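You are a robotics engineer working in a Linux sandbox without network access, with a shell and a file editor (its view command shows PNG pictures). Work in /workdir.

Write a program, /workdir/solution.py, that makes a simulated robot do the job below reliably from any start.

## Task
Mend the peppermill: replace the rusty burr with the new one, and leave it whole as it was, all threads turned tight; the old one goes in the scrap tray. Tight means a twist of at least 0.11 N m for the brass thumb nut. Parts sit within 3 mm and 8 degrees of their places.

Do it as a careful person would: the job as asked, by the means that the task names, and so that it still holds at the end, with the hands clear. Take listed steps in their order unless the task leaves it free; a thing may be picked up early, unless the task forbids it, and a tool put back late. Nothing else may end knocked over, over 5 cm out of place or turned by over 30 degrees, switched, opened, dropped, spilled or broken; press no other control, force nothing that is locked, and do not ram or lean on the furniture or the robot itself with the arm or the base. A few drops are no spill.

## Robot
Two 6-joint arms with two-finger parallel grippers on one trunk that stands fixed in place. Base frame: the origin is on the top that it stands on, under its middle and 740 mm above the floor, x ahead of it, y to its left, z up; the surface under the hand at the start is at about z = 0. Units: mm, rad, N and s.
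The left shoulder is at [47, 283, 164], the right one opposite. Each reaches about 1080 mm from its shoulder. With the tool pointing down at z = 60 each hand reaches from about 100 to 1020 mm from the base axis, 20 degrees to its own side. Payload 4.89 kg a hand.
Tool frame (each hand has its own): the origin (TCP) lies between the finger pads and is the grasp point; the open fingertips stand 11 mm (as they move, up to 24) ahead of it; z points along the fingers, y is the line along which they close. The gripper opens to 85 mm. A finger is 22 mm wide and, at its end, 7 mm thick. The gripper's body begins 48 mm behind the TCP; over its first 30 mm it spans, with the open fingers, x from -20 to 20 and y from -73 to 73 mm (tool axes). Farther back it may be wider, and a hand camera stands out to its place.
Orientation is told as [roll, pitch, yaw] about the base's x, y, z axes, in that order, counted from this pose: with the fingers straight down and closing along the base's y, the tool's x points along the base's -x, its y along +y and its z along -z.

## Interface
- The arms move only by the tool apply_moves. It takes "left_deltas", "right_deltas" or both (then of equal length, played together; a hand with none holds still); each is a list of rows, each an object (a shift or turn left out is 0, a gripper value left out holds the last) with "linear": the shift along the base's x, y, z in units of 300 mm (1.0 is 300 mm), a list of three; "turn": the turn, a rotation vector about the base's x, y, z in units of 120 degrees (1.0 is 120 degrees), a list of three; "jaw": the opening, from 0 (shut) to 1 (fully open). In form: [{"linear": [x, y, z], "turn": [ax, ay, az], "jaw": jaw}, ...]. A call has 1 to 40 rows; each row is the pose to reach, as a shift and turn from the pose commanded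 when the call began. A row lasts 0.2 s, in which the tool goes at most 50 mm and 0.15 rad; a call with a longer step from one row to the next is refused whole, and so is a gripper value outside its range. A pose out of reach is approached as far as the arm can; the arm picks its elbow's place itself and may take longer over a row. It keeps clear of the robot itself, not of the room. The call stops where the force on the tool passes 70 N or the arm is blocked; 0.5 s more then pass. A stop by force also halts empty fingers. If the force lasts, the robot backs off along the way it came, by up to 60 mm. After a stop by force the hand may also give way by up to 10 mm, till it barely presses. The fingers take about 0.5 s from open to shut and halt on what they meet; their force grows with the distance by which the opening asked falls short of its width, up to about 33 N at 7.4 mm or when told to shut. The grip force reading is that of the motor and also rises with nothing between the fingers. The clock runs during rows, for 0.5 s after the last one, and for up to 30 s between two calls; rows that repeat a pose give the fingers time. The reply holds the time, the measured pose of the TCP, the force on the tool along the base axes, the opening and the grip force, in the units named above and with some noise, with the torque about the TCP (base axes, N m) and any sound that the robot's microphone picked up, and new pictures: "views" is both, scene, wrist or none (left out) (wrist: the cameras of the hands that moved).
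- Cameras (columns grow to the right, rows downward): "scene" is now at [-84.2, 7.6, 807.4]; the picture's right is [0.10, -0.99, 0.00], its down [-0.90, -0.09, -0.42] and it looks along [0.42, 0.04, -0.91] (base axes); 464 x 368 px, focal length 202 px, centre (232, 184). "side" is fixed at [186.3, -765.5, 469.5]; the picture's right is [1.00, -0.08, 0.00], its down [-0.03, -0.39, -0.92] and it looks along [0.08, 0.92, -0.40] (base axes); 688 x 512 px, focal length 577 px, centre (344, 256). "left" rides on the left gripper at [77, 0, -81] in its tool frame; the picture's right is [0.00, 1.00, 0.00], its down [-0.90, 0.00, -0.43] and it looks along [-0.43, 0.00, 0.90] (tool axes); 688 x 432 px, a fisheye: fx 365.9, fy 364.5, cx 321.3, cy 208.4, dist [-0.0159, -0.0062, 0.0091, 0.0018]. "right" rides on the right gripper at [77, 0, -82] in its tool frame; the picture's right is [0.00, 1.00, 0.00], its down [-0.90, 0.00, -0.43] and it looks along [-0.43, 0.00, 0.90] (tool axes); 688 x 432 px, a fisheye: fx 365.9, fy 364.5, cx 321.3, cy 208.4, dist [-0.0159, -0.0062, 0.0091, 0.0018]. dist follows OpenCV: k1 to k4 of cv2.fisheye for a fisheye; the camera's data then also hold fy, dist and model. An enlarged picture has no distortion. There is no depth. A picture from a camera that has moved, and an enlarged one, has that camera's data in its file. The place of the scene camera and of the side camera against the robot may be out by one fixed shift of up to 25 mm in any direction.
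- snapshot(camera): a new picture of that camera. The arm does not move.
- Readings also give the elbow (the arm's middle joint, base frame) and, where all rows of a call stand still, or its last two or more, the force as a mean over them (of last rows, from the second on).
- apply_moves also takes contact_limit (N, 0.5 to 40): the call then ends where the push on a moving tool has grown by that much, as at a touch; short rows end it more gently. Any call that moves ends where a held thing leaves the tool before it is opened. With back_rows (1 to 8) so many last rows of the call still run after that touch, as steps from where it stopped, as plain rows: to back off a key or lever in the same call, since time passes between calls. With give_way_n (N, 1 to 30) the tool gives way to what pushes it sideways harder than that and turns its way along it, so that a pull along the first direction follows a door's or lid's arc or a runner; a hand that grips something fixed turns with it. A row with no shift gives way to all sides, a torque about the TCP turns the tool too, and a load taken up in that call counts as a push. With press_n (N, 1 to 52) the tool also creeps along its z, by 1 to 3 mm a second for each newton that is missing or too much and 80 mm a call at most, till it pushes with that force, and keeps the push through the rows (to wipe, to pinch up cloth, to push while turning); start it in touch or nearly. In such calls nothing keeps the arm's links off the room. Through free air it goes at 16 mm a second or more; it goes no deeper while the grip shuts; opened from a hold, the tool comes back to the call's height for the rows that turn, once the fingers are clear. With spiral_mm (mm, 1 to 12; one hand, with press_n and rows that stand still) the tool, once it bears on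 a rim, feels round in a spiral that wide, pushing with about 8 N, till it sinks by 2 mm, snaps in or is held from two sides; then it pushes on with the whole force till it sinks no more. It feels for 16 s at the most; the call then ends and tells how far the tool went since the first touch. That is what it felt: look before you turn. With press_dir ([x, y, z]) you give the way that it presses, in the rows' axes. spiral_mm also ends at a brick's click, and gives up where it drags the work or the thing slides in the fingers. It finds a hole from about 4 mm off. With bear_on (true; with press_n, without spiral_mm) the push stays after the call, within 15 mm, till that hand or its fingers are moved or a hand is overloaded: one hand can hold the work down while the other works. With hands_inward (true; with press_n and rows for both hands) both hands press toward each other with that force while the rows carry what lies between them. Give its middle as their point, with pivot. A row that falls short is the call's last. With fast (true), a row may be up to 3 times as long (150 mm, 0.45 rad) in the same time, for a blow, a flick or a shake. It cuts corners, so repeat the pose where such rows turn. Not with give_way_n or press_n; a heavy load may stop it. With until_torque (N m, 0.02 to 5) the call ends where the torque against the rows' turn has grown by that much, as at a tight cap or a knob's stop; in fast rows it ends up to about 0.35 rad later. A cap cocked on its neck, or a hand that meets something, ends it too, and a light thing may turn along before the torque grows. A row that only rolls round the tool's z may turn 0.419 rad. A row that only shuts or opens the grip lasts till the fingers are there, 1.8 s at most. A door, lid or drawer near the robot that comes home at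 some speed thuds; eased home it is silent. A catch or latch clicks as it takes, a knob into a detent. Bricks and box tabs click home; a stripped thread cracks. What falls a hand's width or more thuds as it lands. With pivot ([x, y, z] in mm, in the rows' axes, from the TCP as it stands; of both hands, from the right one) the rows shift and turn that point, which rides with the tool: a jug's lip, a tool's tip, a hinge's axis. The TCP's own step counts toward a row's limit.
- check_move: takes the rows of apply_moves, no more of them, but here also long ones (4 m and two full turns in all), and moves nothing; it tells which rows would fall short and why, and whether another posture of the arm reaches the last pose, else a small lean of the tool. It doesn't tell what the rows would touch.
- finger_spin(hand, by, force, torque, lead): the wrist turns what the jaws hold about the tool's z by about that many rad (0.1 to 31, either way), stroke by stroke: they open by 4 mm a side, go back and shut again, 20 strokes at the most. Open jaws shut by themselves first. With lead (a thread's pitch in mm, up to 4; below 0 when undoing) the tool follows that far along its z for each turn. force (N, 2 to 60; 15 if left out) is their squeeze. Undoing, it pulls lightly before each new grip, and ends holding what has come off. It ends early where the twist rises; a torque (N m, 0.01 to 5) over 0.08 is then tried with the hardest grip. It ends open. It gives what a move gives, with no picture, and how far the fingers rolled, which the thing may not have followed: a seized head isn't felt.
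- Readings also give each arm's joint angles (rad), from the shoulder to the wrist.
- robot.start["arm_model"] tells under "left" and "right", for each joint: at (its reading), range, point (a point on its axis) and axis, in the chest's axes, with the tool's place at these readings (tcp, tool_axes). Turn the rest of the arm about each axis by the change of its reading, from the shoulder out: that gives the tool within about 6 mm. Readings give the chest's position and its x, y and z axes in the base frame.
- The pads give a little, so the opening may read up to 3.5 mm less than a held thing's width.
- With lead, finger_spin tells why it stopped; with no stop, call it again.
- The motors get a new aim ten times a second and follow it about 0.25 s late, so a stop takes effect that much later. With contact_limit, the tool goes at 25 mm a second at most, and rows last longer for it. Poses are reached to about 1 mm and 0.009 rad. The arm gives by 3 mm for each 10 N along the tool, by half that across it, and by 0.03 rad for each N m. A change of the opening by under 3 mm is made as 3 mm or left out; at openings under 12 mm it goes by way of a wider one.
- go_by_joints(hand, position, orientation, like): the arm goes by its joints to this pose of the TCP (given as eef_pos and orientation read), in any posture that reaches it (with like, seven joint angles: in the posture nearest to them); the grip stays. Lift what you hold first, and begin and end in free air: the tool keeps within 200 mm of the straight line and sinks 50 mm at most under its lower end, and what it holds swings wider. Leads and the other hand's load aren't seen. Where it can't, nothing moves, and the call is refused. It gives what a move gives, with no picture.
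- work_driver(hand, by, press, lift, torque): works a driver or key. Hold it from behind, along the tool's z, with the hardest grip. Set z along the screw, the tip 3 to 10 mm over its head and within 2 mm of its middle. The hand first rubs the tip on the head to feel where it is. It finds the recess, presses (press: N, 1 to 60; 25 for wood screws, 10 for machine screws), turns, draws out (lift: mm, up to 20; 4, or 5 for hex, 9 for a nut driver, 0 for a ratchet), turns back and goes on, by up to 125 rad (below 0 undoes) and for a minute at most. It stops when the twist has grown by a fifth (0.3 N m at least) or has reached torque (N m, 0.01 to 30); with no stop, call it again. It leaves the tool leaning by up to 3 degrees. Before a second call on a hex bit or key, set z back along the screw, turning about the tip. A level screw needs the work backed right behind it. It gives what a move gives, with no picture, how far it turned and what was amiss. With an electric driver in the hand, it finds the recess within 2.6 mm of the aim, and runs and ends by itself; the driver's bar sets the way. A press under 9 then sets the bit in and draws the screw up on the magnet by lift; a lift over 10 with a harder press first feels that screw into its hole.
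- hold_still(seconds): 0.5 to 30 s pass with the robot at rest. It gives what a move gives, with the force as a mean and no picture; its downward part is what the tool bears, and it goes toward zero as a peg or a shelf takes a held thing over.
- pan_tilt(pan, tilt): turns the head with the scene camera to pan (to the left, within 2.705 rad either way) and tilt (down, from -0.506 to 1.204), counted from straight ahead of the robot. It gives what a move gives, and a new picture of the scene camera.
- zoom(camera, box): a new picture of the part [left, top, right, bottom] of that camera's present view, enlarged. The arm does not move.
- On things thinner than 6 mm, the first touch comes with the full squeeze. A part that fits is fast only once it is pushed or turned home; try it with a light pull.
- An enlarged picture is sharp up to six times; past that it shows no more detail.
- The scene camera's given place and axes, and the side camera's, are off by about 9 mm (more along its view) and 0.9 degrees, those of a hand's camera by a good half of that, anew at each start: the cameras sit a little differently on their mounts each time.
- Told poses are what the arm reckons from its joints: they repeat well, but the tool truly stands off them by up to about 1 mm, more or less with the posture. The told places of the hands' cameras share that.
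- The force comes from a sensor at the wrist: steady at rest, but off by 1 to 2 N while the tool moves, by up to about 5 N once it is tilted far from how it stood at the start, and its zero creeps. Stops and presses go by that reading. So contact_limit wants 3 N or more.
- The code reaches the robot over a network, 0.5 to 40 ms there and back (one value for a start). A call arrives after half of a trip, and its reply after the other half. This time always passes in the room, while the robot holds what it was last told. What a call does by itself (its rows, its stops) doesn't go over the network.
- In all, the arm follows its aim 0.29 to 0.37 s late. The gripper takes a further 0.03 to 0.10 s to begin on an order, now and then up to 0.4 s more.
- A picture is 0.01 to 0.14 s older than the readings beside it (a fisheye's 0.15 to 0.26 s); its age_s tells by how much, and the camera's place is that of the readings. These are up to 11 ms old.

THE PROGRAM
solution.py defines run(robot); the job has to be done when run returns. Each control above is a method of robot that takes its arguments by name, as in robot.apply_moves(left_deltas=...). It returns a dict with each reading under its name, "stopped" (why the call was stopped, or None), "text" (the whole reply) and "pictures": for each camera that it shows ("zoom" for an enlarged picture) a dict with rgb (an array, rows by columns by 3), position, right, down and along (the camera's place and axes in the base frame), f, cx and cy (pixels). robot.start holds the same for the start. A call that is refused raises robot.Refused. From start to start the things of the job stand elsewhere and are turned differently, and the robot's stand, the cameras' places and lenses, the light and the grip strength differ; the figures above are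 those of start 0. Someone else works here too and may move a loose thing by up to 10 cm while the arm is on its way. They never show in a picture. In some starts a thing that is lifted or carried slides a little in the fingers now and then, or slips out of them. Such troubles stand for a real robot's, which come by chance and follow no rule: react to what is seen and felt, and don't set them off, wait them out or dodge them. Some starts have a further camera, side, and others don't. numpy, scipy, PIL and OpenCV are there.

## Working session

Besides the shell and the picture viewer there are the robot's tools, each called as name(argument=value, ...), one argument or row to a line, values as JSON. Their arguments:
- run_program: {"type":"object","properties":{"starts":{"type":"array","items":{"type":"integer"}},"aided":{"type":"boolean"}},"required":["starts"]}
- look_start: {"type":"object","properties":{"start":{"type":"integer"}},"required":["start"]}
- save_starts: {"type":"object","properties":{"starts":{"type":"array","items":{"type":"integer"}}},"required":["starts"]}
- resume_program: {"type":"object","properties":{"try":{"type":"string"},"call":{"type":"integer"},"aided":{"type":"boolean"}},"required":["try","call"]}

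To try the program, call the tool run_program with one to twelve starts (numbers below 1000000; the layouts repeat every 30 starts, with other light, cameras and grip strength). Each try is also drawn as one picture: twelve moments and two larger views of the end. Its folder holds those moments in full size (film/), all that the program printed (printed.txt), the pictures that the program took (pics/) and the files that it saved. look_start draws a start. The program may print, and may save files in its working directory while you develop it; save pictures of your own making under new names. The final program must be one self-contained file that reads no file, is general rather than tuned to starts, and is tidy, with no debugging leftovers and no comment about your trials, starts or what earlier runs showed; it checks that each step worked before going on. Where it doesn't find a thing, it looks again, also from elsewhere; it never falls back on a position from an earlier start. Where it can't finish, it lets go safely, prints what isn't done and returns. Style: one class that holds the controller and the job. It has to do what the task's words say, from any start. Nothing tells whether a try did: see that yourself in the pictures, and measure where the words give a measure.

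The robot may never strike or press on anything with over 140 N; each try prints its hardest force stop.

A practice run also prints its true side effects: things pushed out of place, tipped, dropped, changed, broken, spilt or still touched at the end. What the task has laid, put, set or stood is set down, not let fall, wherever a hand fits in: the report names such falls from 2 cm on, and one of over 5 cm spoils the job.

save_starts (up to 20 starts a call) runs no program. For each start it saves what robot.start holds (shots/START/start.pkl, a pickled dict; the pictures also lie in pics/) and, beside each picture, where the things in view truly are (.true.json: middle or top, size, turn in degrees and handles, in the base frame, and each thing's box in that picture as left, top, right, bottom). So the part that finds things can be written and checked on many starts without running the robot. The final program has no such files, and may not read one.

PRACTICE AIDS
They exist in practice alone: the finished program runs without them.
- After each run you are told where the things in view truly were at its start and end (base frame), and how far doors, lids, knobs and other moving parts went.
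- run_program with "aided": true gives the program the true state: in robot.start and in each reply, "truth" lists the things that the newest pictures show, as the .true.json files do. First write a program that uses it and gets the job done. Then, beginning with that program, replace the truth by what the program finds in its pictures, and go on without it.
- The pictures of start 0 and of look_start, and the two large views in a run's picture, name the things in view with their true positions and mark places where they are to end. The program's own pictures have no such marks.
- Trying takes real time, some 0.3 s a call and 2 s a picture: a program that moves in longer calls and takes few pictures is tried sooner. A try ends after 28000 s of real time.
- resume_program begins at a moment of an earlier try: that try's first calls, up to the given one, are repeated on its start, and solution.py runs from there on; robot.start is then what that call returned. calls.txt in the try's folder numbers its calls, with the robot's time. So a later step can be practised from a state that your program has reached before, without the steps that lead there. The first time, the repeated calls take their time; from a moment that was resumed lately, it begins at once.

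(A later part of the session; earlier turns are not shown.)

```bash
cd /workdir && sed -n 860,1300p main.py
```

```text
            if self.scan(name, middle):
                return
        raise RuntimeError(f"the {name} was not found")

    # Handling the parts

    @staticmethod
    def opening(name):
        return 85 if name == HOPPER else WIDTH[name] + 17

    @staticmethod
    def grasp_on(name, lean):
        """The hand's pose in the frame of an upright part."""
        pinch = TIPS_ABOVE_FOOT[name] + 5.5 * np.cos(lean) + 11 * abs(np.sin(lean))
        return frame(z=pinch, pitch=lean) @ frame(z=TIPS - 5.5)

    def plan_grasp(self, name):
        """The hand's pose over the part's footing: as upright as the arm can, or so as to stand the part up."""
        pose, on_shaft = self.things[name], self.on_shaft(name)
        level = footing(name, pose)
        if name == CRANK or abs(pose[2, 2]) < 0.8:
            turns = [0, np.pi]
        else:
            turns = [0, np.pi, 1.57, -1.57, 0.8, -0.8, 2.4, -2.4] if name == HOPPER else TWELFTHS
        leans = (0, 0.2, 0.35, 0.5, -0.2, -0.35) + (() if is_upright(pose) else (-0.5, 0.7))
        options = [level @ frame(yaw=turn) @ self.grasp_on(name, lean) for lean in leans for turn in turns]
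        if not is_upright(pose):
            options.sort(key=lambda hand: -(righting(inv(hand) @ pose) @ inv(hand) @ pose)[2, 2].round(2))
        hand = self.choose(options, self.opening(name), self.whole_mill() if on_shaft else [name])
        if hand is None:
            raise RuntimeError(f"the hand cannot get at the {name}")
        return inv(level) @ hand

    def locate(self, name, reach=0):
        """Measures a part that should be close to its known place; returns its footing."""
        pose = self.things[name]
        if self.on_shaft(name):
            found = self.see_on_shaft(name, self.see_mill())
        else:
            self.things[name] = self.see_resting(name, [pose], reach)
            found = self.things[name] is not None
        if not found:
            self.things[name] = self.lost[name] = pose
            raise InterruptedError(f"the {name} is not where it was")
        return footing(name, self.things[name])

    def pick(self, name):
        if name == NUT and self.on_shaft(NUT):
            return self.unscrew()
        grasp, on_shaft = self.plan_grasp(name), self.on_shaft(name)
        pose = self.things[name]
        hover = CARRY - 20 if on_shaft else bounds(name, pose)[1][2] + TIPS + 14
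        self.jaws(self.opening(name))
        self.travel(at_height(footing(name, pose) @ grasp, hover))
        hand = self.locate(name, 12) @ grasp
        self.move(at_height(hand, hover))
        self.lower(hand)
        self.settle(hand, 0.5)
        if not on_shaft:
            hand = self.locate(name, 3) @ grasp
            if norm((self.hand - hand)[:3, 3]) > 1:
                self.feel(hand)
        self.close_on(name, self.things[name])
        self.move(raised(self.aim, 75 if on_shaft else 40), step=12)

    def close_on(self, name, pose):
        self.jaws(0)
        if abs(self.gap - WIDTH[name]) > 2 + 0.07 * WIDTH[name]:
            self.jaws(self.opening(name))
            self.lost[name] = pose
            raise InterruptedError(f"the fingers missed the {name}")
        self.held, self.grip = name, inv(self.hand) @ pose
        self.grip[1, 3] -= (inv(self.hand) @ raised(footing(name, pose), 8))[1, 3]

    def let_go(self):
        """Opens the fingers, which rest the part where it is."""
        name, self.held = self.held, None
        self.things[name] = self.hand @ self.grip
        self.jaws(self.opening(name))

    def holding_at(self, target):
        """The hand's pose that puts the held part at the target."""
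        return target @ inv(self.grip)

    def set_down(self, targets):
        """Stands the held part at the first of these poses that the hand can get to."""
        name = self.held
        for target in targets:
            if self.choose([self.holding_at(target)], self.opening(name), [SCRAP] * (name == OLD_BURR)) is not None:
                break
        else:
            raise RuntimeError(f"the hand cannot get to a place for the {name}")
        self.travel(raised(self.holding_at(target), 50))
        measured = self.measure_grip()
        hand = self.holding_at(target)
        if measured:
            self.lower(raised(hand, 8))
        self.feel(raised(hand, -4), step=2, force=3)
        self.let_go()
        pose = self.things[name]
        self.things[name] = frame(*pose[:2, 3], self.floor_at(pose[None, :3, 3])[0], heading(pose))
        self.move(raised(self.aim, HEIGHT[name] + 12), step=15)
        self.locate(name, 6)

    def park(self, name):
        """Stands the held part on a free spot of the table, near the mill."""
        cells = grid(np.arange(110, 520, 10), np.arange(-420, 330, 10), [2])
        room = np.full(len(cells), 120.0)
        for other, pose in self.resting().items():
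            extra = 25 if other == MILL else 0
            for margin in range(150, -10, -5):
                near = within(place(inv(pose), cells), SOLIDS[other], margin)
                room[near] = np.minimum(room[near], margin - extra)
        for middle, radius in ROBOT_FEET:
            room = np.minimum(room, norm(cells[:, :2] - middle, axis=1) - radius + 80)
        bare = np.zeros(len(cells), bool)
        for picture in self.overview:
            pixels = self.project(picture, cells)
            shade = sample(picture["image"], pixels) - self.table_colour
            bare |= self.in_frame(picture, pixels) & (np.ptp(shade, axis=1) < 0.25) & (shade[:, 1] > -0.7)
        merit = 8 * np.minimum(room, 85) - norm(cells[:, :2] - self.things[MILL][:2, 3], axis=1) - 1000 * ~bare
        targets = []
        for spot in frame(*cells[np.argsort(-merit)[:120:6], :2].T):
            if is_upright(self.grip):
                turns = frame(yaw=heading(self.things[MILL]) + np.array([0, -0.8, 0.8]))
            else:
                turns = frame(yaw=neutral_yaw(spot) + np.array([0, -1.2, 1.2])) @ righting(self.grip) @ self.grip
            targets += [spot @ lying(name, turn) for turn in turns]
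        self.set_down(targets)

    def scrap(self, name):
        """Stands the held part in the scrap tray."""
        for _ in range(3):
            before = self.things[SCRAP]
            self.look_from(max(before[0, 3] + 25, 230), before[1, 3] - 20, 280)
            if not self.find_tray(SCRAP, [self.snapshot()]) and not self.find_tray(SCRAP, self.take_overview(230)):
                raise RuntimeError("the scrap tray was not found again")
            if norm((self.things[SCRAP] - before)[:2, 3]) < 20:
                break
        x, y = self.things[SCRAP][:2, 3]
        self.set_down([frame(x + dx, y, TRAY_FLOOR[SCRAP], yaw) for dx in (0, 12, 24) for yaw in (1.8, 2.35, 1.05, 3, 0)])

    def foot_height(self):
        return (inv(self.things[MILL]) @ self.hand @ self.grip)[2, 3]

    def fit(self, name):
        """Lowers the held part over the shaft, and lets go only once it is down."""
        seat = NUT_LOOSE if name == NUT else SEAT[name]
        turns = {CRANK: [0], HOPPER: [0, np.pi]}.get(name, TWELFTHS)
        for turn in turns:
            hand = self.holding_at(self.things[MILL] @ frame(z=seat, yaw=turn))
            if self.choose([hand], self.opening(name), self.whole_mill()) is not None:
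                break
        else:
            self.park(name)
            raise InterruptedError(f"the {name} has to be gripped anew")

        def target(z):
            return self.holding_at(self.things[MILL] @ frame(z=z, yaw=turn))

        self.travel(at_height(target(seat) @ frame(x=45, y=45 * (name == CRANK)), CARRY))
        self.see_mill()
        measured = self.measure_grip()
        if measured:
            self.move(at_height(target(seat), CARRY), step=20)
            self.lower(target(STUD_TOP + 10))
        if not measured or not self.measure_grip():
            self.park(name)
            raise InterruptedError(f"the {name} sits askew in the fingers")
        self.move(target(STUD_TOP + 4))
        self.settle(target(STUD_TOP + 4))
        self.feel(target(seat - 1.5), step=3, force=3.5)
        for _ in range(3):
            if self.foot_height() < seat + 1.5:
                break
            self.command([{}] * 5, self.aim, press_n=6, spiral_mm=3, press_dir=[0, 0, -1])
            self.measure_grip(slide=4)
        self.measure_grip(slide=4)
        if self.foot_height() > seat + 2:
            self.move(raised(self.aim, STUD_TOP + 25 - self.foot_height()), step=10)
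            raise InterruptedError(f"the {name} did not go down on the shaft")
        lowest = place(self.hand, fill(fingers(self.gap)))[:, 2].min()
        if lowest < RING_TOP + 0.7:
            self.move(raised(self.aim, RING_TOP + 1 - lowest))
        self.let_go()
        self.move(at_height(self.aim, CARRY - 20), step=20)
        self.locate(name)

    def is_parked(self, name):
        return is_upright(self.things[name]) and self.things[name][2, 3] < 15

    def is_scrapped(self, name):
        middle = place(inv(self.things[SCRAP]) @ self.things[name], np.array([0, 0, HEIGHT[name] / 2]))
        return within(middle, [box(-45, 45, -55, 55, 0, 25)], 0).all()

    def is_fitted(self, name):
        seat = NUT_LOOSE if name == NUT else SEAT[name]
        return self.on_shaft(name) and (self.things[name] - self.things[MILL])[2, 3] < seat + 2

    def bring(self, name, deliver, has_arrived):
        """Takes a part from wherever it is to where it belongs."""
        for _ in range(16):
            try:
                if name in self.lost:
                    self.search(name)
                if self.held != name:
                    if has_arrived(name):
                        return
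                    self.pick(name)
                (deliver if is_upright(self.grip) else self.park)(name)
            except InterruptedError as setback:
                print(f"{setback}; trying again")
        raise RuntimeError(f"the {name} could not be brought to its place")

    # The thumb nut

    def grip_nut(self, foot, turn):
        """Shuts the fingers on the nut, with the wrist turned so far from its middle."""
        mill = self.things[MILL]
        hand = frame(*mill[:2, 3], mill[2, 3] + foot + TIPS + 2.5, neutral_yaw(mill) + turn)
        self.jaws(WIDTH[NUT] + 12)
        if norm((self.aim - hand)[:3, 3]) > 5:
            self.move(at_height(hand, CARRY - 20))
            self.lower(hand)
        else:
            back = neutral_yaw(mill) + wrap(heading(self.aim) - neutral_yaw(mill))
            self.twist(neutral_yaw(mill) + turn - back)
            self.move(hand)
        self.settle(hand, 0.6)
        self.rest()
        unloaded = self.state["right_mean force"][2], self.state["right_moment"][2]
        self.jaws(0)
        if abs(self.gap - WIDTH[NUT]) > 3:
            raise InterruptedError("the fingers missed the nut")
        return unloaded

    def measure_nut(self):
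        """Looks at the nut from above; returns its foot's height on the shaft."""
        self.jaws(self.opening(NUT))
        self.travel(at_height(self.things[MILL], CARRY - 20))
        return (self.locate(NUT) - self.things[MILL])[2, 3]

    def nut_comes_off(self, unloaded):
        """Pulls lightly on the gripped nut."""
        start = self.aim
        for lift in (2, 4):
            self.follow(np.array([raised(start, lift)] * 4))
            if self.state["right_mean force"][2] - unloaded < -3:
                self.follow(np.array([start]))
                return False
        return True

    def unscrew(self):
        """Undoes the nut stroke by stroke, and ends holding it."""
        foot = self.measure_nut()
        for stroke in range(11):
            unloaded, _ = self.grip_nut(min(foot, NUT_LOOSE), -STROKE / 2)
            if stroke or foot < NUT_LOOSE - 0.8:
                self.twist(STROKE, PITCH, until_torque=0.15 if foot > SEAT[NUT] + 2 else 1)
                foot += PITCH * STROKE / (2 * np.pi)
            if foot > NUT_LOOSE - 0.8 and self.nut_comes_off(unloaded):
                self.held, self.grip = NUT, frame(z=-TIPS - 2.5)
                self.move(raised(self.aim, 30), step=10)
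                return
        raise InterruptedError("the nut did not come off")

    def torque_up(self, foot):
        """Turns the nut on in small steps; returns the most twist felt."""
        _, unloaded = self.grip_nut(foot, 0.5)
        most = 0
        for _ in range(14):
            self.twist(-0.05, rate=0.025)
            most = max(most, self.state["right_moment"][2] - unloaded)
            if most >= TIGHT_AIM:
                break
        return most

    def run_down(self, foot):
        """Screws the nut down till it resists, slowly over the last turns."""
        for _ in range(10):
            self.grip_nut(max(foot, SEAT[NUT]), STROKE / 2)
            rate = 0.4 if foot > SEAT[NUT] + 2 else 0.08
            for _ in range(2):
                if self.twist(-STROKE / 2, -PITCH / 2, rate, until_torque=0.08):
                    return
            foot -= PITCH * STROKE / (2 * np.pi)

    def crank_is_straight(self):
        seen = self.see_on_shaft(CRANK, self.see_mill())
        return seen and abs(heading(inv(self.things[MILL]) @ self.things[CRANK])) < 0.06

    def straighten_crank(self):
        """Eases the nut, and centres the crank in its play by closing the fingers round its knob."""
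        self.grip_nut(SEAT[NUT], 0)
        self.twist(0.5, rate=0.1)
        self.jaws(46)
        knob = self.things[MILL] @ frame(x=-60, z=SEAT[CRANK] + 18 + TIPS)
        self.travel(knob)
        for gap in (36, 29, 23, 46):
            self.jaws(gap)
        self.move(at_height(self.aim, CARRY - 20), step=20)

    def tighten(self):
        """Ends only when the nut is felt to be tight and seen to be down, on a straight crank."""
        twist = 0
        for _ in range(8):
            try:
                self.bring(NUT, self.fit, self.is_fitted)
                foot = self.measure_nut()
                if foot < SEAT[NUT] + 1 and twist >= TIGHT_ENOUGH:
                    if self.crank_is_straight():
                        return
                    self.straighten_crank()
                twist = 0
                self.run_down(foot)
                twist = self.torque_up(SEAT[NUT])
            except InterruptedError as setback:
                print(f"{setback}; trying again")
        raise RuntimeError("the nut did not come tight on a straight crank")

    # The job

    def get_ready(self):
        """Lifts the left arm out of the way, finds the things and calibrates the camera."""
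        shift = LEFT_REST - self.state["left_eef_pos"]
        shares = np.linspace(0, 1, int(norm(shift) / 40) + 2)[1:]
        self.state = self.robot.apply_moves(left_deltas=[row(shift * share, LEFT_TURN * share) for share in shares])
        self.move(at_height(self.aim, SURVEY))
        self.things = {MILL: frame(), **{name: frame(z=SEAT[name]) for name in (OLD_BURR, HOPPER, CRANK, NUT)}}
        for _ in range(3):
            self.survey()
            if self.calibrate():
                break
        else:
            raise RuntimeError("the mill was not seen clearly")
        self.find_tray(SPARES, self.overview)
        spares = self.things.get(SPARES, self.things[MILL])
        self.things[NEW_BURR] = raised(facing(spares, self.things[MILL]), TRAY_FLOOR[SPARES])
        if SPARES not in self.things:
            self.lost[NEW_BURR] = self.things[NEW_BURR]

    def withdraw(self):
        """Puts down what the hand still holds, and lifts the open hand clear."""
        if self.held:
            self.park(self.held)
        self.jaws(self.gap + 17)
        self.move(at_height(self.aim, max(self.aim[2, 3], 330)))

    def run(self):
        steps = [("find the things", self.get_ready)]
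        steps += [(f"take off the {name}", lambda name=name: self.bring(name, self.park, self.is_parked))
                  for name in (NUT, CRANK, HOPPER)]
        steps += [("scrap the rusty burr", lambda: self.bring(OLD_BURR, self.scrap, self.is_scrapped))]
        steps += [(f"fit the {name}", lambda name=name: self.bring(name, self.fit, self.is_fitted))
                  for name in (NEW_BURR, HOPPER, CRANK, NUT)]
        steps += [("tighten the thumb nut", self.tighten)]
        troubles = (RuntimeError, InterruptedError, self.robot.Refused)
        for index, (_, step) in enumerate(steps):
            try:
                step()
            except troubles as reason:
                print(f"Stopped: {reason}. Not done: {', '.join(label for label, _ in steps[index:])}.")
                break
        else:
            print("The mill is mended.")
        try:
            self.withdraw()
        except troubles as reason:
            print(f"The hand is not clear: {reason}.")


def run(robot):
    MillMender(robot).run()
```

```bash
cd /workdir && ls && ls tries 2>/dev/null | tail -20; cat debug.py; cat x_drop.py; cat summd.py; cat lg.sh; python3 summd.py 029
```

```text
aided.py
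aided2.py
aided3.py
base.py
debug.py
dims.pkl
draw.py
ds.py
e1.py
e10.py
e11.py
e12.py
e13.py
e2.py
e3.py
e4.py
e5.py
e6.py
e7.py
e8.py
e9.py
ed.py
fit.py
lg.sh
main.py
mk.sh
model.py
mont.py
off.py
pic.py
pics
replay.py
runs
shots
slips.py
solution.py
start0
summ.py
summd.py
t1.py
t2.py
t3.py
t4.py
t5.py
t6.py
t7.py
tab.py
v
x2.py
x_drop.py
x_tip.py
x_torque.py


# ---- development harness (not part of the final program) ----
import pickle as _pickle, time as _time, traceback as _tb, builtins as _b
_LOG = None
_NAMES = {MILL: 'peppermill body', NUT: 'brass thumb nut', CRANK: 'mill crank', HOPPER: 'brass hopper', OLD_BURR: 'rusty burr',
          NEW_BURR: 'new burr', SCRAP: 'scrap tray', SPARES: 'blue spares tray', LEAFLET: 'peppermill leaflet'}
_depth = [0]
def _log(*a):
    _LOG.write('  ' * _depth[0] + ' '.join(str(x) for x in a) + '\n'); _LOG.flush()
def print(*a):
    _log('PRINT', *a); _b.print(*a)
def _p(T):
    e = np.degrees(Rotation.from_matrix(T[:3, :3]).as_euler('ZYX'))
    return '(%.1f %.1f %.1f | %.1f %.1f %.1f)' % (*T[:3, 3], *e)
def _f(x):
    if isinstance(x, np.ndarray) and x.shape == (4, 4): return _p(x)
    if isinstance(x, np.ndarray): return str(np.round(x, 2).tolist()) if x.size < 16 else 'arr%s' % (x.shape,)
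    if isinstance(x, dict): return 'pic#%s' % x.get('call') if 'image' in x else '{%d}' % len(x)
    if isinstance(x, (list, tuple)): return '[' + ', '.join(_f(y) for y in x[:4]) + (', ..' if len(x) > 4 else '') + ']'
    if isinstance(x, (float, np.floating)): return '%.3f' % x
    if callable(x): return x.__name__
    return str(x)
class _Rec:
    def __init__(self, robot):
        self._r = robot; self.start = robot.start; self.Refused = robot.Refused; self.n = 0; self.truth = {}
        self._out = [] if type(robot).__name__ != 'Replay' else None
        self._keep('start', {}, robot.start)
    def _keep(self, name, kw, r):
        for t in r.get('truth') or []: self.truth[t['name']] = dict(t, call=self.n)
        if self._out is not None:
            r2 = {k: v for k, v in r.items() if not k.startswith(('chest', 'head')) and (name == 'start' or not k.startswith('left'))}
            r2['pictures'] = {k: {a: b for a, b in p.items() if a != 'rgb'} for k, p in (r.get('pictures') or {}).items() if k in ('right', 'zoom')}
            if name != 'check_move': r2['text'] = 'head pan' + r['text'].split('head pan')[-1][:400]
            self._out.append((name, {k: v for k, v in kw.items() if 'deltas' not in k}, r2))
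    def __getattr__(self, name):
        def call(**kw):
            r = getattr(self._r, name)(**kw); self.n += 1; self._keep(name, kw, r)
            if name in ('apply_moves', 'hold_still'):
                extra = [e for e in r['text'].split('head pan')[-1].split('\n')[1:] if 'changed by as much' not in e and 'stops so far' not in e and e.strip()]
                opts = {k: v for k, v in kw.items() if 'deltas' not in k}
                if extra or (opts and name != 'hold_still') or any('jaw' in row for row in kw.get('right_deltas', [])):
                    _log('.%d t%.0f' % (self.n, r['clock']), opts or '', r['right_eef_pos'], r['right_orientation'], 'F', r['right_wrist_force'], 'Mz', r['right_moment'][2], 'gap', r['right_finger_gap'], '!!' if extra else '', ' '.join(extra)[:230])
            if name == 'check_move' and 'every row' not in r['text']: _log('.%d check' % self.n, len(kw['right_deltas']), r['text'][:260].replace('\n', ' '))
            return r
        return call
def _truth(self, name):
    t = self.robot.truth.get(_NAMES.get(name))
    if not t or name not in self.things: return ''
    c = np.array(t.get('centre', t.get('top')), float)
    pose = self.hand @ self.grip if self.held == name else self.things[name]
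    mine = place(pose, np.array([[-30. if name == CRANK else 0, 0, 0]]))[0]
    return 'TRUTH#%d %s %s yaw %s tilt %s z %s | est %s err %s' % (t['call'], name, c[:2].tolist(), t.get('yaw'), t.get('tilt'), t.get('foot_top_z'), _p(pose), np.round(mine[:2] - c[:2], 1).tolist())
def _wrapm(m):
    f = getattr(MillMender, m)
    quiet = m in ('match', 'is_part', 'choose', 'adjust', 'sweep')
    def g(self, *a, **k):
        if not quiet:
            _log('>%s #%d' % (m, self.robot.n), *[_f(x) for x in a], *['%s=%s' % (x, _f(y)) for x, y in k.items()]); _depth[0] += 1
        t0 = _time.process_time()
        try:
            r = f(self, *a, **k)
        except Exception as e:
            if not quiet: _depth[0] -= 1
            _log('<%s RAISED %r' % (m, e)); raise
        if not quiet: _depth[0] -= 1
        name = a[0] if a and isinstance(a[0], str) else MILL if m in ('see_mill', 'calibrate', 'find_mill') else self.held if m == 'measure_grip' else NUT if m == 'measure_nut' else LEAFLET if m == 'find_leaflet' else None
        if m == 'match': _log('match', _f(a[0]), a[1], _f(r))
        elif m == 'adjust':
            if len(a[0]) > 1: _log('adjust', np.round(r[0], 3).tolist(), _f(r[1]))
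        elif m == 'is_part':
            face = place(a[2], (FACE if is_upright(a[2]) else FOOT)[a[0]][:, :3]); c = np.median(sample(a[1]['image'], self.project(a[1], face)) - self.table_colour, axis=0)
            _log('is_part', a[0], r, 'q %.2f' % a[3], 'col %.2f' % self.colour_matches(a[0], a[1], face).mean(), 'rg %.2f bg %.2f g %.2f' % (c[0] - c[1], c[2] - c[1], c[1]))
        elif m == 'sweep':
            if len(a[1]) > 1: _log('sweep', np.round(r[0][0], 2).tolist(), '%.2f' % r[1])
        elif m == 'choose': _log('choose', _f(r))
        else:
            extra = _truth(self, name) if m in ('see_mill', 'calibrate', 'find_mill', 'measure_grip', 'locate', 'measure_nut', 'find_tray', 'find_leaflet', 'search') else ''
            if m == 'measure_grip': extra = 'grip ' + _p(self.grip) + ' ' + extra
            if m == 'calibrate': extra = 'mount ' + _p(self.mount) + ' ' + extra
            if r is not None or extra: _log('<%s' % m, _f(r), 'cpu %.1f' % (_time.process_time() - t0), extra)
        return r
    g.__name__ = m
    setattr(MillMender, m, g)
for _m in ('get_ready survey find_tray find_leaflet find_mill calibrate see_mill see_on_shaft see_resting measure_grip scan search plan_grasp locate pick '
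           'close_on let_go set_down park scrap fit bring grip_nut measure_nut nut_comes_off unscrew torque_up run_down tighten withdraw match is_part choose adjust sweep '
           'find_fallen stand_up check_end crank_is_straight straighten_crank').split():
    if hasattr(MillMender, _m): _wrapm(_m)
_note = MillMender.note
MillMender.note = lambda self, picture: dict(_note(self, picture), call=self.robot.n)


def run(robot, log='log.txt', hook=None):
    global _LOG
    _LOG = open(log, 'w'); _depth[0] = 0
    rec = _Rec(robot)
    job = MillMender(rec)
    if hook: hook(job)
    try:
        job.run()
    except Exception:
        _log(_tb.format_exc()); _b.print(_tb.format_exc()[-600:])
    _log('END calls', rec.n, 'clock', job.state['clock'], 'cpu', _time.process_time())
    if rec._out is not None:
        import lzma
        open('rec.pkl', 'wb').write(lzma.compress(_pickle.dumps(rec._out)))
    return job

class Dropper(MillMender):
    rng = None; drops = 0; just = None
    def travel(self, goal):
        if self.held:
            if self.rng is None: self.rng = np.random.default_rng(int(abs(self.things[MILL][0, 3]) * 1000) + SEED)
            r = self.rng
            if self.drops < MAXDROPS and is_upright(self.grip) and self.just != self.held and r.random() < PDROP:
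                self.drops += 1; self.just = self.held
                up, over, _ = self.route(goal)
                poses = np.concatenate([path(self.aim, up), path(up, over)])
                k = int(r.integers(max(len(poses) - len(path(up, over)) - 1, 0), len(poses)))
                tilt = r.random() < PTILT
                if tilt:
                    k = len(poses) - 1 if self.on_shaft_before() else max(len(poses) - len(path(up, over)) - 1, 0)
                    self.follow(poses[:k + 1])
                    lean = self.aim @ frame(pitch=r.uniform(0.8, 1.25))
                    lean = at_height(lean, r.uniform(150, 220))
                    if self.is_clear(path(self.aim, lean), 85, 15) and self.can_reach(lean): self.move(lean)
                    self.state = self.robot.apply_moves(right_deltas=[{'jaw': 1}])
                else:
                    if k > 6: self.follow(poses[:k - 5]); poses = poses[k - 5:]; k = 5
                    poses = poses[:k + 3]
                    rows = self.rows(poses)
                    for w in rows[k:]: w['jaw'] = 1
                    self.state = self.robot.apply_moves(right_deltas=rows); self.aim = self.hand
                _log('DROP', self.held, 'tilt' if tilt else 'plain', _p(self.hand))
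                self.check_grip(True)
            self.just = None if self.just != self.held else self.just
        super().travel(goal)
    def on_shaft_before(self):
        return norm((self.aim - self.things[MILL])[:2, 3]) < 30
MillMender = Dropper
SEED, MAXDROPS, PDROP, PTILT = 0, 4, 0.5, 0.6
import sys, re, glob
for d in sorted(glob.glob('runs/%s_*' % sys.argv[1]), key=lambda d: int(d.split('start')[1])):
    L = [l.strip() for l in open(d + '/log.txt')]; n = 0
    print('==', d, 'ok' if any('mended' in l for l in L) else 'FAIL', L[-1].split(' cpu')[0][4:])
    for l in L:
        m = re.match(r'(?:\.|>\w+ #)(\d+)', l)
        if m: n = int(m.group(1))
        if l.startswith('DROP'): print('  #%d' % n, re.sub(r' \|.*', ')', l))
        elif l.startswith('<search'): print('     #%d found' % n, re.sub(r'.*TRUTH#(\d+) [a-z ]*', r'T#\1', re.sub(r' z \[.*\] \|', '', re.sub(r' err.*', '', l))).replace('.0', ''))
        elif l.startswith('PRINT') and 'mended' not in l and 'slipped' not in l: print('     #%d' % n, l[6:].replace('; trying again', '')[:90])
        elif 'Traceback' in l or re.match(r'\w*Error', l): print('     ', l[:150])
        elif '!!' in l and re.search('blocked|hardest|stopped in row.*force', l) and 'stopped' in l: print('     #%d' % n, l.split('!!')[1][:150])
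#!/bin/sh
# lg.sh run first_call last_call [width]: condensed log
python3 - "$@" <<'PY'
import sys, re
run, a, b = sys.argv[1], int(sys.argv[2]), int(sys.argv[3]); w = int(sys.argv[4]) if len(sys.argv) > 4 else 190
n = 0; last = ''
for l in open('/workdir/runs/%s/log.txt' % run):
    l = l.strip()
    m = re.match(r'(?:\.|>\w+ #)(\d+)', l)
    if m: n = int(m.group(1))
    if not a <= n <= b: continue
    if re.match(r'>(see_on|see_mill|see_rest|close_on|let_go|plan_gr|locate|measure_grip|park|nut_comes)|<see_on_shaft True|<see_resting \(|<grip_nut \[|choose|<see_mill pic|sweep', l): continue
    if ' check ' in l:
        if ' check ' in last: continue
    last = l
    l = re.sub(r'cpu [0-9.]+ ', '', l); l = re.sub(r'TRUTH#\d+ [a-z ]*', 'T', l); l = l.replace("{'contact_limit': ", '{c').replace(', ', ' ').replace('-0.0 ', '0 ').replace('0.0 ', '0 ') if False else re.sub(r'TRUTH#\d+ [a-z ]*', 'T', l).replace("{'contact_limit': ", '{c').replace(', ', ' ')
    l = re.sub(r'(?<![\d.])-?0\.0(?!\d)', '0', l); l = re.sub(r'(\d)\.0(?!\d)', r'\1', l)
    if l.startswith('<locate ('): l = '<locate ' + l.split(') ', 1)[1]
    print(l[:w])
PY
== runs/029_start20 FAIL calls 123 clock 211.6
  #110 DROP crank tilt (196.9 -104.2 220.1)
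     #119 found T#121[221, -73] yaw -46 tilt 90 est (189.6 -61.7 9.9 | 134.4 -0 89.9)
     #121 Stopped: the hand cannot get at the crank. Not done: take off the crank, take off the hopp
== runs/029_start25 FAIL calls 595 clock 1008.7
     #131 found T#131[324, -6] yaw -149 tilt 3 est (323.6 -6.2 71.8 | 31 -1.3 1)
     #267 the crank is not where it was
     #278 found T#280[158, -4] yaw 169 tilt 0 est (187.7 -9.6 0 | -11 -0 0)
  #298 DROP crank plain (342.9 55.0 219.8)
     #366 found T#368[222, 13] yaw 134 tilt 70 est (252.5 1 9.9 | -43.1 -0 90.3)
     #395 found T#397[230, -101] yaw -161 tilt 90 est (264.9 -105 9.6 | 19 0 -89.5)
     #450 found T#452[269, -64] yaw -78 tilt 164 est (262.6 -31.5 15.2 | 102 15.5 -180)
     #475 the crank is not where it was
     #486 found T#488[148, -74] yaw 158 tilt 164 est (178.9 -86 15.5 | -22.5 15.2 -180)
     #513 the crank is not where it was
     #524 found T#526[172, -87] yaw 165 tilt 164 est (203.6 -95.1 15.2 | -15.5 15.5 180)
     #548 the crank is not where it was
     #559 found T#561[161, -78] yaw 160 tilt 164 est (191.9 -89.9 15.4 | -20.8 15.3 -180)
     #591 found T#593[177, -196] yaw 125 tilt 70 est (307.2 -60.5 15.2 | -48.7 15.5 -180)
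     #593 Stopped: the hand cannot get at the crank. Not done: fit the crank, fit the thumb nut, tig
== runs/029_start26 FAIL calls 345 clock 472.1
  #95 DROP thumb nut plain (187.8 55.0 220.0)
     #104 found T#106[132, 43] yaw -86 tilt 90 est (122.8 42 12.5 | 4 89.9 -0.2)
     #158 the thumb nut is not where it was
     #169 found T#171[126, -151] yaw 7 tilt 0 est (126.3 -151.8 0 | 163.4 -0 0)
  #184 DROP crank tilt (140.4 157.2 219.7)
     #341 found <search RAISED RuntimeError('the crank was not found')
     #341 Stopped: the crank was not found. Not done: take off the crank, take off the hopper, scrap
== runs/029_start27 ok calls 502 clock 786.2
  #264 DROP crank plain (226.1 94.6 219.5)
     #273 found T#275[153, 87] yaw -20 tilt 164 est (121.7 99 15.6 | 160.3 15.2 180)
     #297 the crank is not where it was
     #309 found T#311[149, -34] yaw -77 tilt 90 est (127.5 -7.1 9.9 | 103.1 0 90.1)
  #388 DROP thumb nut tilt (279.9 -99.8 167.5)
     #397 found T#399[288, -126] yaw -65 tilt 0 est (288.6 -125.4 0 | 107.2 0 0)
== runs/029_start28 FAIL calls 210 clock 359.8
  #95 DROP thumb nut plain (317.9 -88.8 220.0)
     #104 found T#106[319, -102] yaw 1 tilt 0 est (318.8 -102.2 0 | 129.3 0 0)
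  #120 DROP crank tilt (160.9 -108.4 176.7)
     #165 found T#167[170, -390] yaw 167 tilt 169 est (233.6 -317.9 15.3 | 153.8 15.4 -180)
     #171 the crank is not where it was
     #206 found T#208[170, -390] yaw 167 tilt 169 est (274 -149 14.9 | 81.5 15.7 180)
     #208 Stopped: the hand cannot get at the crank. Not done: take off the crank, take off the hopp
== runs/029_start29 FAIL calls 286 clock 446.5
  #101 DROP thumb nut tilt (239.9 119.4 210.0)
     #110 found T#112[243, 92] yaw -27 tilt 0 est (242.6 91 0 | 97.8 0 0)
  #123 DROP crank plain (205.6 -72.1 219.5)
     #153 found T#155[298, -60] yaw -82 tilt 15 est (264.8 -61.2 9.8 | -81.6 0 90)
     #159 the crank is not where it was
     #165 found T#165[298, -60] yaw -82 tilt 15 est (295 -28.9 113.8 | 95.7 -4 0.2)
  #270 DROP new burr tilt (234.4 -283.2 183.8)
     #282 found T#284[196, -264] yaw 27 tilt 90 est (190.8 -252.8 20.6 | -64.2 89.9 -0.2)
     #284 Stopped: the hand cannot get at the new burr. Not done: fit the new burr, fit the hopper, 
```

```bash
cd /workdir && ls runs | sed 's/_start.*//' | uniq -c | tail -12; cat slips.py; python3 slips.py 020 021 022 023 024 025 026 2>&1 | cut -c1-200 | head -50
```

```text
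      1 018
      1 019
      3 020
      1 021
     12 022
      1 023
      1 024
      1 025
     12 026
      1 027
      2 028
      6 029
import lzma,pickle,glob,re,sys
import numpy as np
N={'thumb nut':'brass thumb nut','crank':'mill crank','hopper':'brass hopper','rusty burr':'rusty burr','new burr':'new burr'}
for d in sorted(sum([glob.glob('runs/%s_*'%p) for p in sys.argv[1:]],[])):
    try: out=pickle.loads(lzma.decompress(open(d+'/rec.pkl','rb').read()))
    except Exception as e: continue
    n=0
    for l in open(d+'/log.txt'):
        l=l.strip(); m = re.match(r'(?:\.|>\w+ #)(\d+)', l)
        if m: n=int(m.group(1))
        m=re.match(r'PRINT the (.*) slipped',l)
        if m:
            name=N[m.group(1)]
            def tr(i,nm): 
                return next((x for x in out[i][2].get('truth') or [] if x['name']==nm),None)
            before=next((tr(i,name) for i in range(n-1,0,-1) if tr(i,name)),None)
            after=[tr(i,name) for i in range(n+1,min(n+8,len(out))) if tr(i,name)]
            mill=next((tr(i,'peppermill body') for i in range(n,0,-1) if tr(i,'peppermill body')),None)
            f=lambda t:t and '%s tilt %s'%([int(v) for v in t['centre']],t.get('tilt'))
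            print(d[5:],n,m.group(1),'hand',np.round(out[n][2].get('right_eef_pos',0)).astype(int).tolist(),'mill',mill and [int(v) for v in mill['centre'][:2]],'|',f(before),'->',f(after[-1] if after else None))
022_start3 226 hopper hand [274, 74, 220] mill [233, -52] | [279, 101, 63] tilt 0 -> [285, 97, 24] tilt 0
022_start4 52 thumb nut hand [211, -160, 186] mill [210, -158] | [208, -160, 137] tilt 0 -> [210, -158, 136] tilt 0
026_start19 85 thumb nut hand [161, 50, 220] mill [152, 67] | [152, 67, 177] tilt 0 -> [152, 67, 143] tilt 0
026_start19 105 thumb nut hand [198, -15, 220] mill [154, 69] | [154, 69, 178] tilt 0 -> [210, -106, 10] tilt 0
026_start19 181 rusty burr hand [152, 68, 153] mill [153, 68] | [153, 69, 79] tilt 0 -> [154, 68, 79] tilt 0
026_start19 269 new burr hand [210, -327, 76] mill [153, 68] | [206, -333, 19] tilt 0 -> [212, -330, 19] tilt 0
026_start19 400 crank hand [80, -105, 70] mill [153, 68] | [111, -110, 15] tilt 0 -> [100, -132, 11] tilt 90
026_start20 83 thumb nut hand [244, -12, 220] mill [235, 101] | [235, 101, 177] tilt 0 -> [275, -54, 13] tilt 90
026_start24 130 hopper hand [300, 139, 200] mill [217, -21] | [216, -22, 164] tilt 0 -> [314, 50, 24] tilt 0
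026_start4 112 crank hand [393, -12, 37] mill [362, -203] | [380, -40, 64] tilt 1 -> [392, -37, 15] tilt 0
026_start4 147 rusty burr hand [362, -203, 172] mill [362, -203] | [362, -203, 79] tilt 0 -> [362, -203, 79] tilt 0
026_start4 239 hopper hand [260, -51, 217] mill [362, -202] | [260, -51, 64] tilt 0 -> [267, -56, 24] tilt 0
```

```bash
cd /workdir && ./lg.sh 029_start25 364 490 170 | grep -v '^match\|^is_part' | head -90
```

```text
.366 t604 {c6} [222.9 12.4 120.1] [-0.002 -0.002 0.939] F [0 0.3 -0.3] Mz 0.01 gap 85.2
<scan True cpu 12
<search None T[222 13] yaw 134 tilt 70 z [-7 32] | est (252.5 1 9.9 | -43.1 0 90.3) err [8.6 8.5]
>pick #368 crank
<plan_grasp (8.8 0 29.4 | 180 -28.6 0) cpu 0
.370 t609  [222.9 12.3 120.1] [-0.002 -0.002 0.939] F [-0.2 0.4 -0.1] Mz 0.02 gap 37.2
.372 t618 {c6} [186.2 16.9 58] [0.002 -0.501 0.824] F [-0.8 0.7 0.6] Mz -0.06 gap 37.2
<locate T[222 13] yaw 134 tilt 70 z [-7 32] | est (256.5 4.3 9.9 | -38.6 0 90.3) err [11.1 10]
.376 t622 {c6} [189.1 15.4 29.8] [0.002 -0.501 0.899] F [-0.8 1 0.3] Mz -0.06 gap 37.2
<locate T[222 13] yaw 134 tilt 70 z [-7 32] | est (256.8 9.7 9.7 | -34.2 0 90) err [9.9 13.6]
.380 t626  [189.1 15.3 29.7] [0 -0.501 0.899] F [-0.8 1.2 0.5] Mz -0.1 gap 21.6
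>set_down #381 [(210.2 -106.2 1.1 | -42.2 4.3 4) (182.6 -115.6 1.1 | -110.9 4.3 4) (213.2 -77.7 1.1 | 26.6 4.3 4) (370 -194.5 1.1 | -68.9 4.3 4) ..]
.385 t640 {c6} [153.9 -88.1 90.7] [0.014 0.998 2.042] F [-2.5 -0.4 -1] Mz 0.24 gap 0 !! stopped in row 14 (right hand): the held thing left the tool; the commanded pose i
<set_down RAISED InterruptedError('the crank slipped out of the fingers')
<park RAISED InterruptedError('the crank slipped out of the fingers')
PRINT the crank slipped out of the fingers; trying again
>search #385 crank
.386 t641  [153.8 -88.2 90.6] [0.014 0.998 2.042] F [-2.5 -0.2 -1.1] Mz 0.24 gap 85.2
>scan #386 crank [213.22 -77.98]
.395 t663 {c6} [230.7 -107.9 120.4] [-0.003 0.001 0.71] F [-0.2 0 0] Mz 0.02 gap 85.2
<scan True cpu 10.5
<search None T[230 -101] yaw -161 tilt 90 z [-1 22] | est (264.9 -105 9.6 | 19 0 -89.5) err [6.5 -13.8]
>pick #397 crank
<plan_grasp (8.8 0 29.4 | 180 -28.6 0) cpu 0
.399 t668  [230.7 -108 120.4] [-0.003 0.002 0.709] F [0.1 0.1 -0.2] Mz 0.02 gap 37.2
.402 t680 {c6} [196.9 -92.9 57.6] [0.001 -0.501 -1.236] F [-0.9 -0.4 -0.7] Mz 0.06 gap 37.2
<locate T[230 -101] yaw -161 tilt 90 z [-1 22] | est (265.9 -106.7 9.5 | 21.1 0 -89.4) err [7.9 -16.5]
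.406 t684 {c6} [197.8 -96.9 29.3] [0 -0.501 -1.206] F [-1 -0.2 -0.9] Mz 0.06 gap 37.2
<locate T[230 -101] yaw -161 tilt 90 z [-1 22] | est (266.9 -107.8 9.5 | 20.5 0 -89.4) err [8.8 -17.3]
.409 t687 {c4} [199 -96.4 29.6] [0.002 -0.501 -1.215] F [-1.2 -0.2 -0.8] Mz 0.07 gap 37.2
.410 t688  [198.7 -97.4 29.5] [0.002 -0.503 -1.217] F [-1.1 -0.4 -0.6] Mz 0.05 gap 21.6
>set_down #411 [(170.4 -70.8 0.4 | 137.6 -0.2 -3.3) (200.3 -63.8 0.4 | 68.9 -0.2 -3.3) (164.2 -100.7 0.4 | -153.6 -0.2 -3.3) (351.8 -143 0.4 | 111 -0.2 -3.3) ..]
.415 t701 {c6} [194.9 -125.8 85.5] [0.005 0.997 -0.365] F [1.4 -1.4 -0.1] Mz -0.08 gap 21.6
<measure_grip True grip (19.5 59.9 -32.5 | 89.3 -0.1 -57.4) T[190 -92] yaw -112 tilt 2 z [52 84] | est (201 -63.8 51.8 | 68.4 0.4 -0.3) err [0 0.3]
.418 t705 {c6} [192.9 -125.6 42.4] [0.023 0.944 -0.342] F [2.1 -1.4 -0.2] Mz -0.03 gap 21.6
.419 t707 {c3} [192.9 -125.7 33] [0.028 0.946 -0.337] F [2.5 -1.2 0.2] Mz 0.01 gap 21.6
.420 t708  [192.8 -125.7 32.9] [0.028 0.946 -0.337] F [2.1 -1.1 0.1] Mz 0.01 gap 37.6
<locate T[188 -92] yaw -111 tilt 0 z [0 30] | est (199.9 -63.6 0.1 | 68.5 0 0) err [1 0.5]
>pick #423 crank
<plan_grasp (0 0 27 | 0 0 0) cpu 0
.425 t711  [192.8 -126 75.2] [0.03 0.946 -0.337] F [2.1 -0.8 -0.6] Mz 0.01 gap 37.6
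.428 t724 {c6} [199.9 -63.6 68.1] [-0.002 -0.004 1.193] F [0.3 0.1 -0.1] Mz 0.02 gap 37.6
<locate T[188 -92] yaw -111 tilt 0 z [0 30] | est (199.6 -63.7 0.2 | 68.4 0 0) err [0.6 0.4]
.432 t728 {c6} [199.7 -63.3 27.5] [-0.002 -0.004 1.193] F [0.1 -0.1 -0.5] Mz 0.02 gap 37.6
<locate T[188 -92] yaw -111 tilt 0 z [0 30] | est (199.6 -63.6 0.4 | 68.5 -0.1 0) err [0.5 0.5]
.435 t731  [199.6 -63.4 27.4] [-0.002 -0.004 1.193] F [0.3 0.4 -0.5] Mz 0.02 gap 20
>fit #436 crank
.438 t735  [287.3 9.2 219.7] [0 0.002 0.765] F [0 0.2 -0.6] Mz 0.02 gap 0 !! heard: thud stopped in row 8 (right hand): the held thing left the tool; the commanded pose i
<fit RAISED InterruptedError('the crank slipped out of the fingers')
PRINT the crank slipped out of the fingers; trying again
>search #438 crank
.439 t736  [287.4 9.3 219.6] [0 0 0.765] F [-0.6 -0.1 -0.2] Mz 0.02 gap 84.8
<see_on_shaft False cpu 0.2
>scan #442 crank [287.06 8.99]
.450 t758 {c6} [269.9 -61.1 120] [0 0.002 0.733] F [0.1 0 -0.5] Mz 0.03 gap 84.8
<scan True cpu 12
<search None T[269 -64] yaw -78 tilt 164 z [-17 34] | est (262.6 -31.5 15.2 | 102 15.5 -180) err [-0.4 4.2]
>pick #452 crank
<plan_grasp (8.8 0 29.4 | 180 -28.6 0) cpu 0.1
.454 t763  [269.9 -61.1 120.1] [0 0.002 0.733] F [0 0.1 -0.6] Mz 0.02 gap 37.6
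.456 t773 {c6} [277.8 -102.9 70] [0 -0.497 1.777] F [0.7 0.4 0.4] Mz 0.09 gap 37.6
<locate T[269 -64] yaw -78 tilt 164 z [-17 34] | est (262.5 -30.2 14.5 | 101.6 16.1 -180) err [-0.7 5.6]
.460 t778 {c6} [277.2 -101.6 28.9] [0.002 -0.497 1.777] F [0.4 0.7 0.4] Mz 0.08 gap 37.6
<locate T[269 -64] yaw -78 tilt 164 z [-17 34] | est (262.1 -28.5 14.8 | 101.5 16 -180) err [-1.1 7.2]
.463 t780 {c4} [276.2 -99.9 29.2] [0 -0.498 1.768] F [0.6 0.3 0.2] Mz 0.08 gap 37.6
.464 t781  [276.4 -100.1 29.3] [0 -0.498 1.768] F [0.4 0 0.3] Mz 0.04 gap 21.6
>set_down #465 [(193.4 -86.3 9.5 | -133.5 78.2 -1) (193.4 -92.6 9.5 | 157.7 78.2 -1) (186.6 -86.7 9.5 | -64.7 78.2 -1) (363.2 -167.2 9.5 | -160.2 78.2 -1) ..]
.469 t794 {c6} [201.5 -96 132.7] [-0.007 1 -0.374] F [2 -1 -0.5] Mz 0.01 gap 21.6
<measure_grip True grip (56.6 0.3 -48.8 | 0.4 45.6 -179.8) T[184 -89] yaw -21 tilt 76 z [52 138] | est (192 -92 58.8 | 158.2 77.2 -0.7) err [14.1 -5.5]
.472 t798 {c6} [201.3 -95.8 91.6] [-0.009 0.979 -0.373] F [1.9 -1 -0.4] Mz 0 gap 21.6
.473 t800 {c3} [201.4 -95.7 81.1] [-0.009 0.981 -0.373] F [1.7 -1.3 0.8] Mz -0.01 gap 21.6
.474 t801  [201.4 -95.7 81.1] [-0.009 0.981 -0.373] F [1.9 -1.1 0.1] Mz 0 gap 37.2
<locate RAISED InterruptedError('the crank is not where it was')
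<set_down RAISED InterruptedError('the crank is not where it was')
<park RAISED InterruptedError('the crank is not where it was')
PRINT the crank is not where it was; trying again
>search #477 crank
.478 t805  [202 -96 123] [-0.009 0.981 -0.373] F [1.7 -0.9 -0.8] Mz -0.02 gap 85.2
>scan #478 crank [192.92 -92.52]
.486 t826 {c6} [151 -75.3 119.7] [0.007 0 0.946] F [0 -0.1 -0.3] Mz 0.02 gap 84.8
<scan True cpu 10
<search None T[148 -74] yaw 158 tilt 164 z [-17 34] | est (178.9 -86 15.5 | -22.5 15.2 -180) err [4.1 -0.9]
>pick #488 crank
.489 check 9 right hand would fall short: row 6 7 8 9 (row 6: the arm would meet the robot's body; short by 15 mm and 0 rad; no clear posture reaches the last pose from h
```

```bash
cd /workdir && cat replay.py | head -60; grep -n "check\|choose" runs/029_start20/log.txt | tail -8 | cut -c1-260; grep "<calibrate\|<find_tray\|<find_leaflet" runs/029_start20/log.txt | cut -c1-220
```

```text
import pickle, glob, cv2, numpy as np, sys
class Diverged(BaseException): pass
class Refused(Exception): pass
def records(run):
    d = run if run.startswith('runs') else 'runs/' + run
    import lzma
    out = pickle.loads(lzma.decompress(open(d + '/rec.pkl', 'rb').read()))
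    fs = sorted([f for f in glob.glob(d + '/pics/*.png') if ('_right' in f or '_zoom' in f) and '/000_' not in f], key=lambda f: int(f.split('/')[-1].split('_')[0]))
    for name, kw, r in out:
        for k, p in r['pictures'].items():
            if name == 'start': p['rgb'] = cv2.imread(d + '/pics/000_right.png')[:, :, ::-1].copy()
            elif fs: p['file'] = fs.pop(0)
    return out
def loaded(p):
    return dict(p, rgb=cv2.imread(p['file'])[:, :, ::-1].copy()) if 'file' in p else p
class Replay:
    replay = True; Refused = Refused
    def __init__(self, run, stop=None):
        self.recs = records(run); self.start = self.recs[0][2]; self.i = 0; self.stop = stop
    def __getattr__(self, name):
        def call(**kw):
            self.i += 1
            if self.i >= len(self.recs) or self.recs[self.i][0] != name or (self.stop and self.i > self.stop): raise Diverged(self.i, name)
            r = dict(self.recs[self.i][2]); r['pictures'] = {k: loaded(p) for k, p in r['pictures'].items()}
            return r
        return call
def job_at(run, stop, S=None):
    """Replays a run with its own solution.py up to a call; returns the job and the module."""
    import importlib.util
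    if S is None:
        spec = importlib.util.spec_from_file_location('sol', 'runs/%s/solution.py' % run); S = importlib.util.module_from_spec(spec); spec.loader.exec_module(S)
    box = []
    try: S.run(Replay(run, stop), log='/tmp/replay.txt', hook=box.append)
    except Diverged as e: print('replay ended', e)
    return box[0], S
if __name__ == '__main__':
    recs = records(sys.argv[1])
    for i in map(int, sys.argv[2:]):
        n, kw, r = recs[i]
        print(i, n, {k: (len(v) if isinstance(v, list) else v) for k, v in kw.items()}, [p.get('file') for p in r['pictures'].values()], r['text'][:900] if n == 'check_move' else '')
103:      choose (250.0 -70.0 26.3 | 30.9 0.0 0.0)
121:      choose (234.3 101.7 142.0 | 30.9 0.0 0.0)
138:      choose (196.6 -104.8 27.5 | 30.9 3.9 0.1)
170:      choose (219.4 -78.1 120.0 | 45.3 0.0 0.0)
199:      choose None
    <find_leaflet None cpu 1.3 TRUTH#11 leaflet [445.0, 45.0] yaw -95.0 tilt 0 z [0.0, 265.0] | est (351.6 52.0 0.0 | -5.2 0.0 0.0) err [-93.4, 7.0]
    <find_tray True cpu 0.1 TRUTH#5 spares tray [207.0, -283.0] yaw -114.0 tilt 0 z [0.0, 12.0] | est (208.0 -284.5 0.0 | 66.4 0.0 0.0) err [1.0, -1.5]
    <find_tray True cpu 0.1 TRUTH#11 scrap tray [182.0, 276.0] yaw -69.0 tilt 0 z [0.0, 22.0] | est (182.5 274.4 0.0 | 110.8 0.0 0.0) err [0.5, -1.6]
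  <calibrate True cpu 1.9 mount (-1.6 1.5 -4.8 | 0.2 0.3 0.2) TRUTH#30 mill body [234.0, 101.0] yaw -149.0 tilt 0 z [0.0, 137.0] | est (234.2 101.8 0.0 | 30.9 0.0 0.0) err [0.2, 0.8]
  <find_tray True cpu 0.0 TRUTH#30 spares tray [207.0, -283.0] yaw -114.0 tilt 0 z [0.0, 12.0] | est (206.2 -283.9 0.0 | 66.0 0.0 0.0) err [-0.8, -0.9]
```

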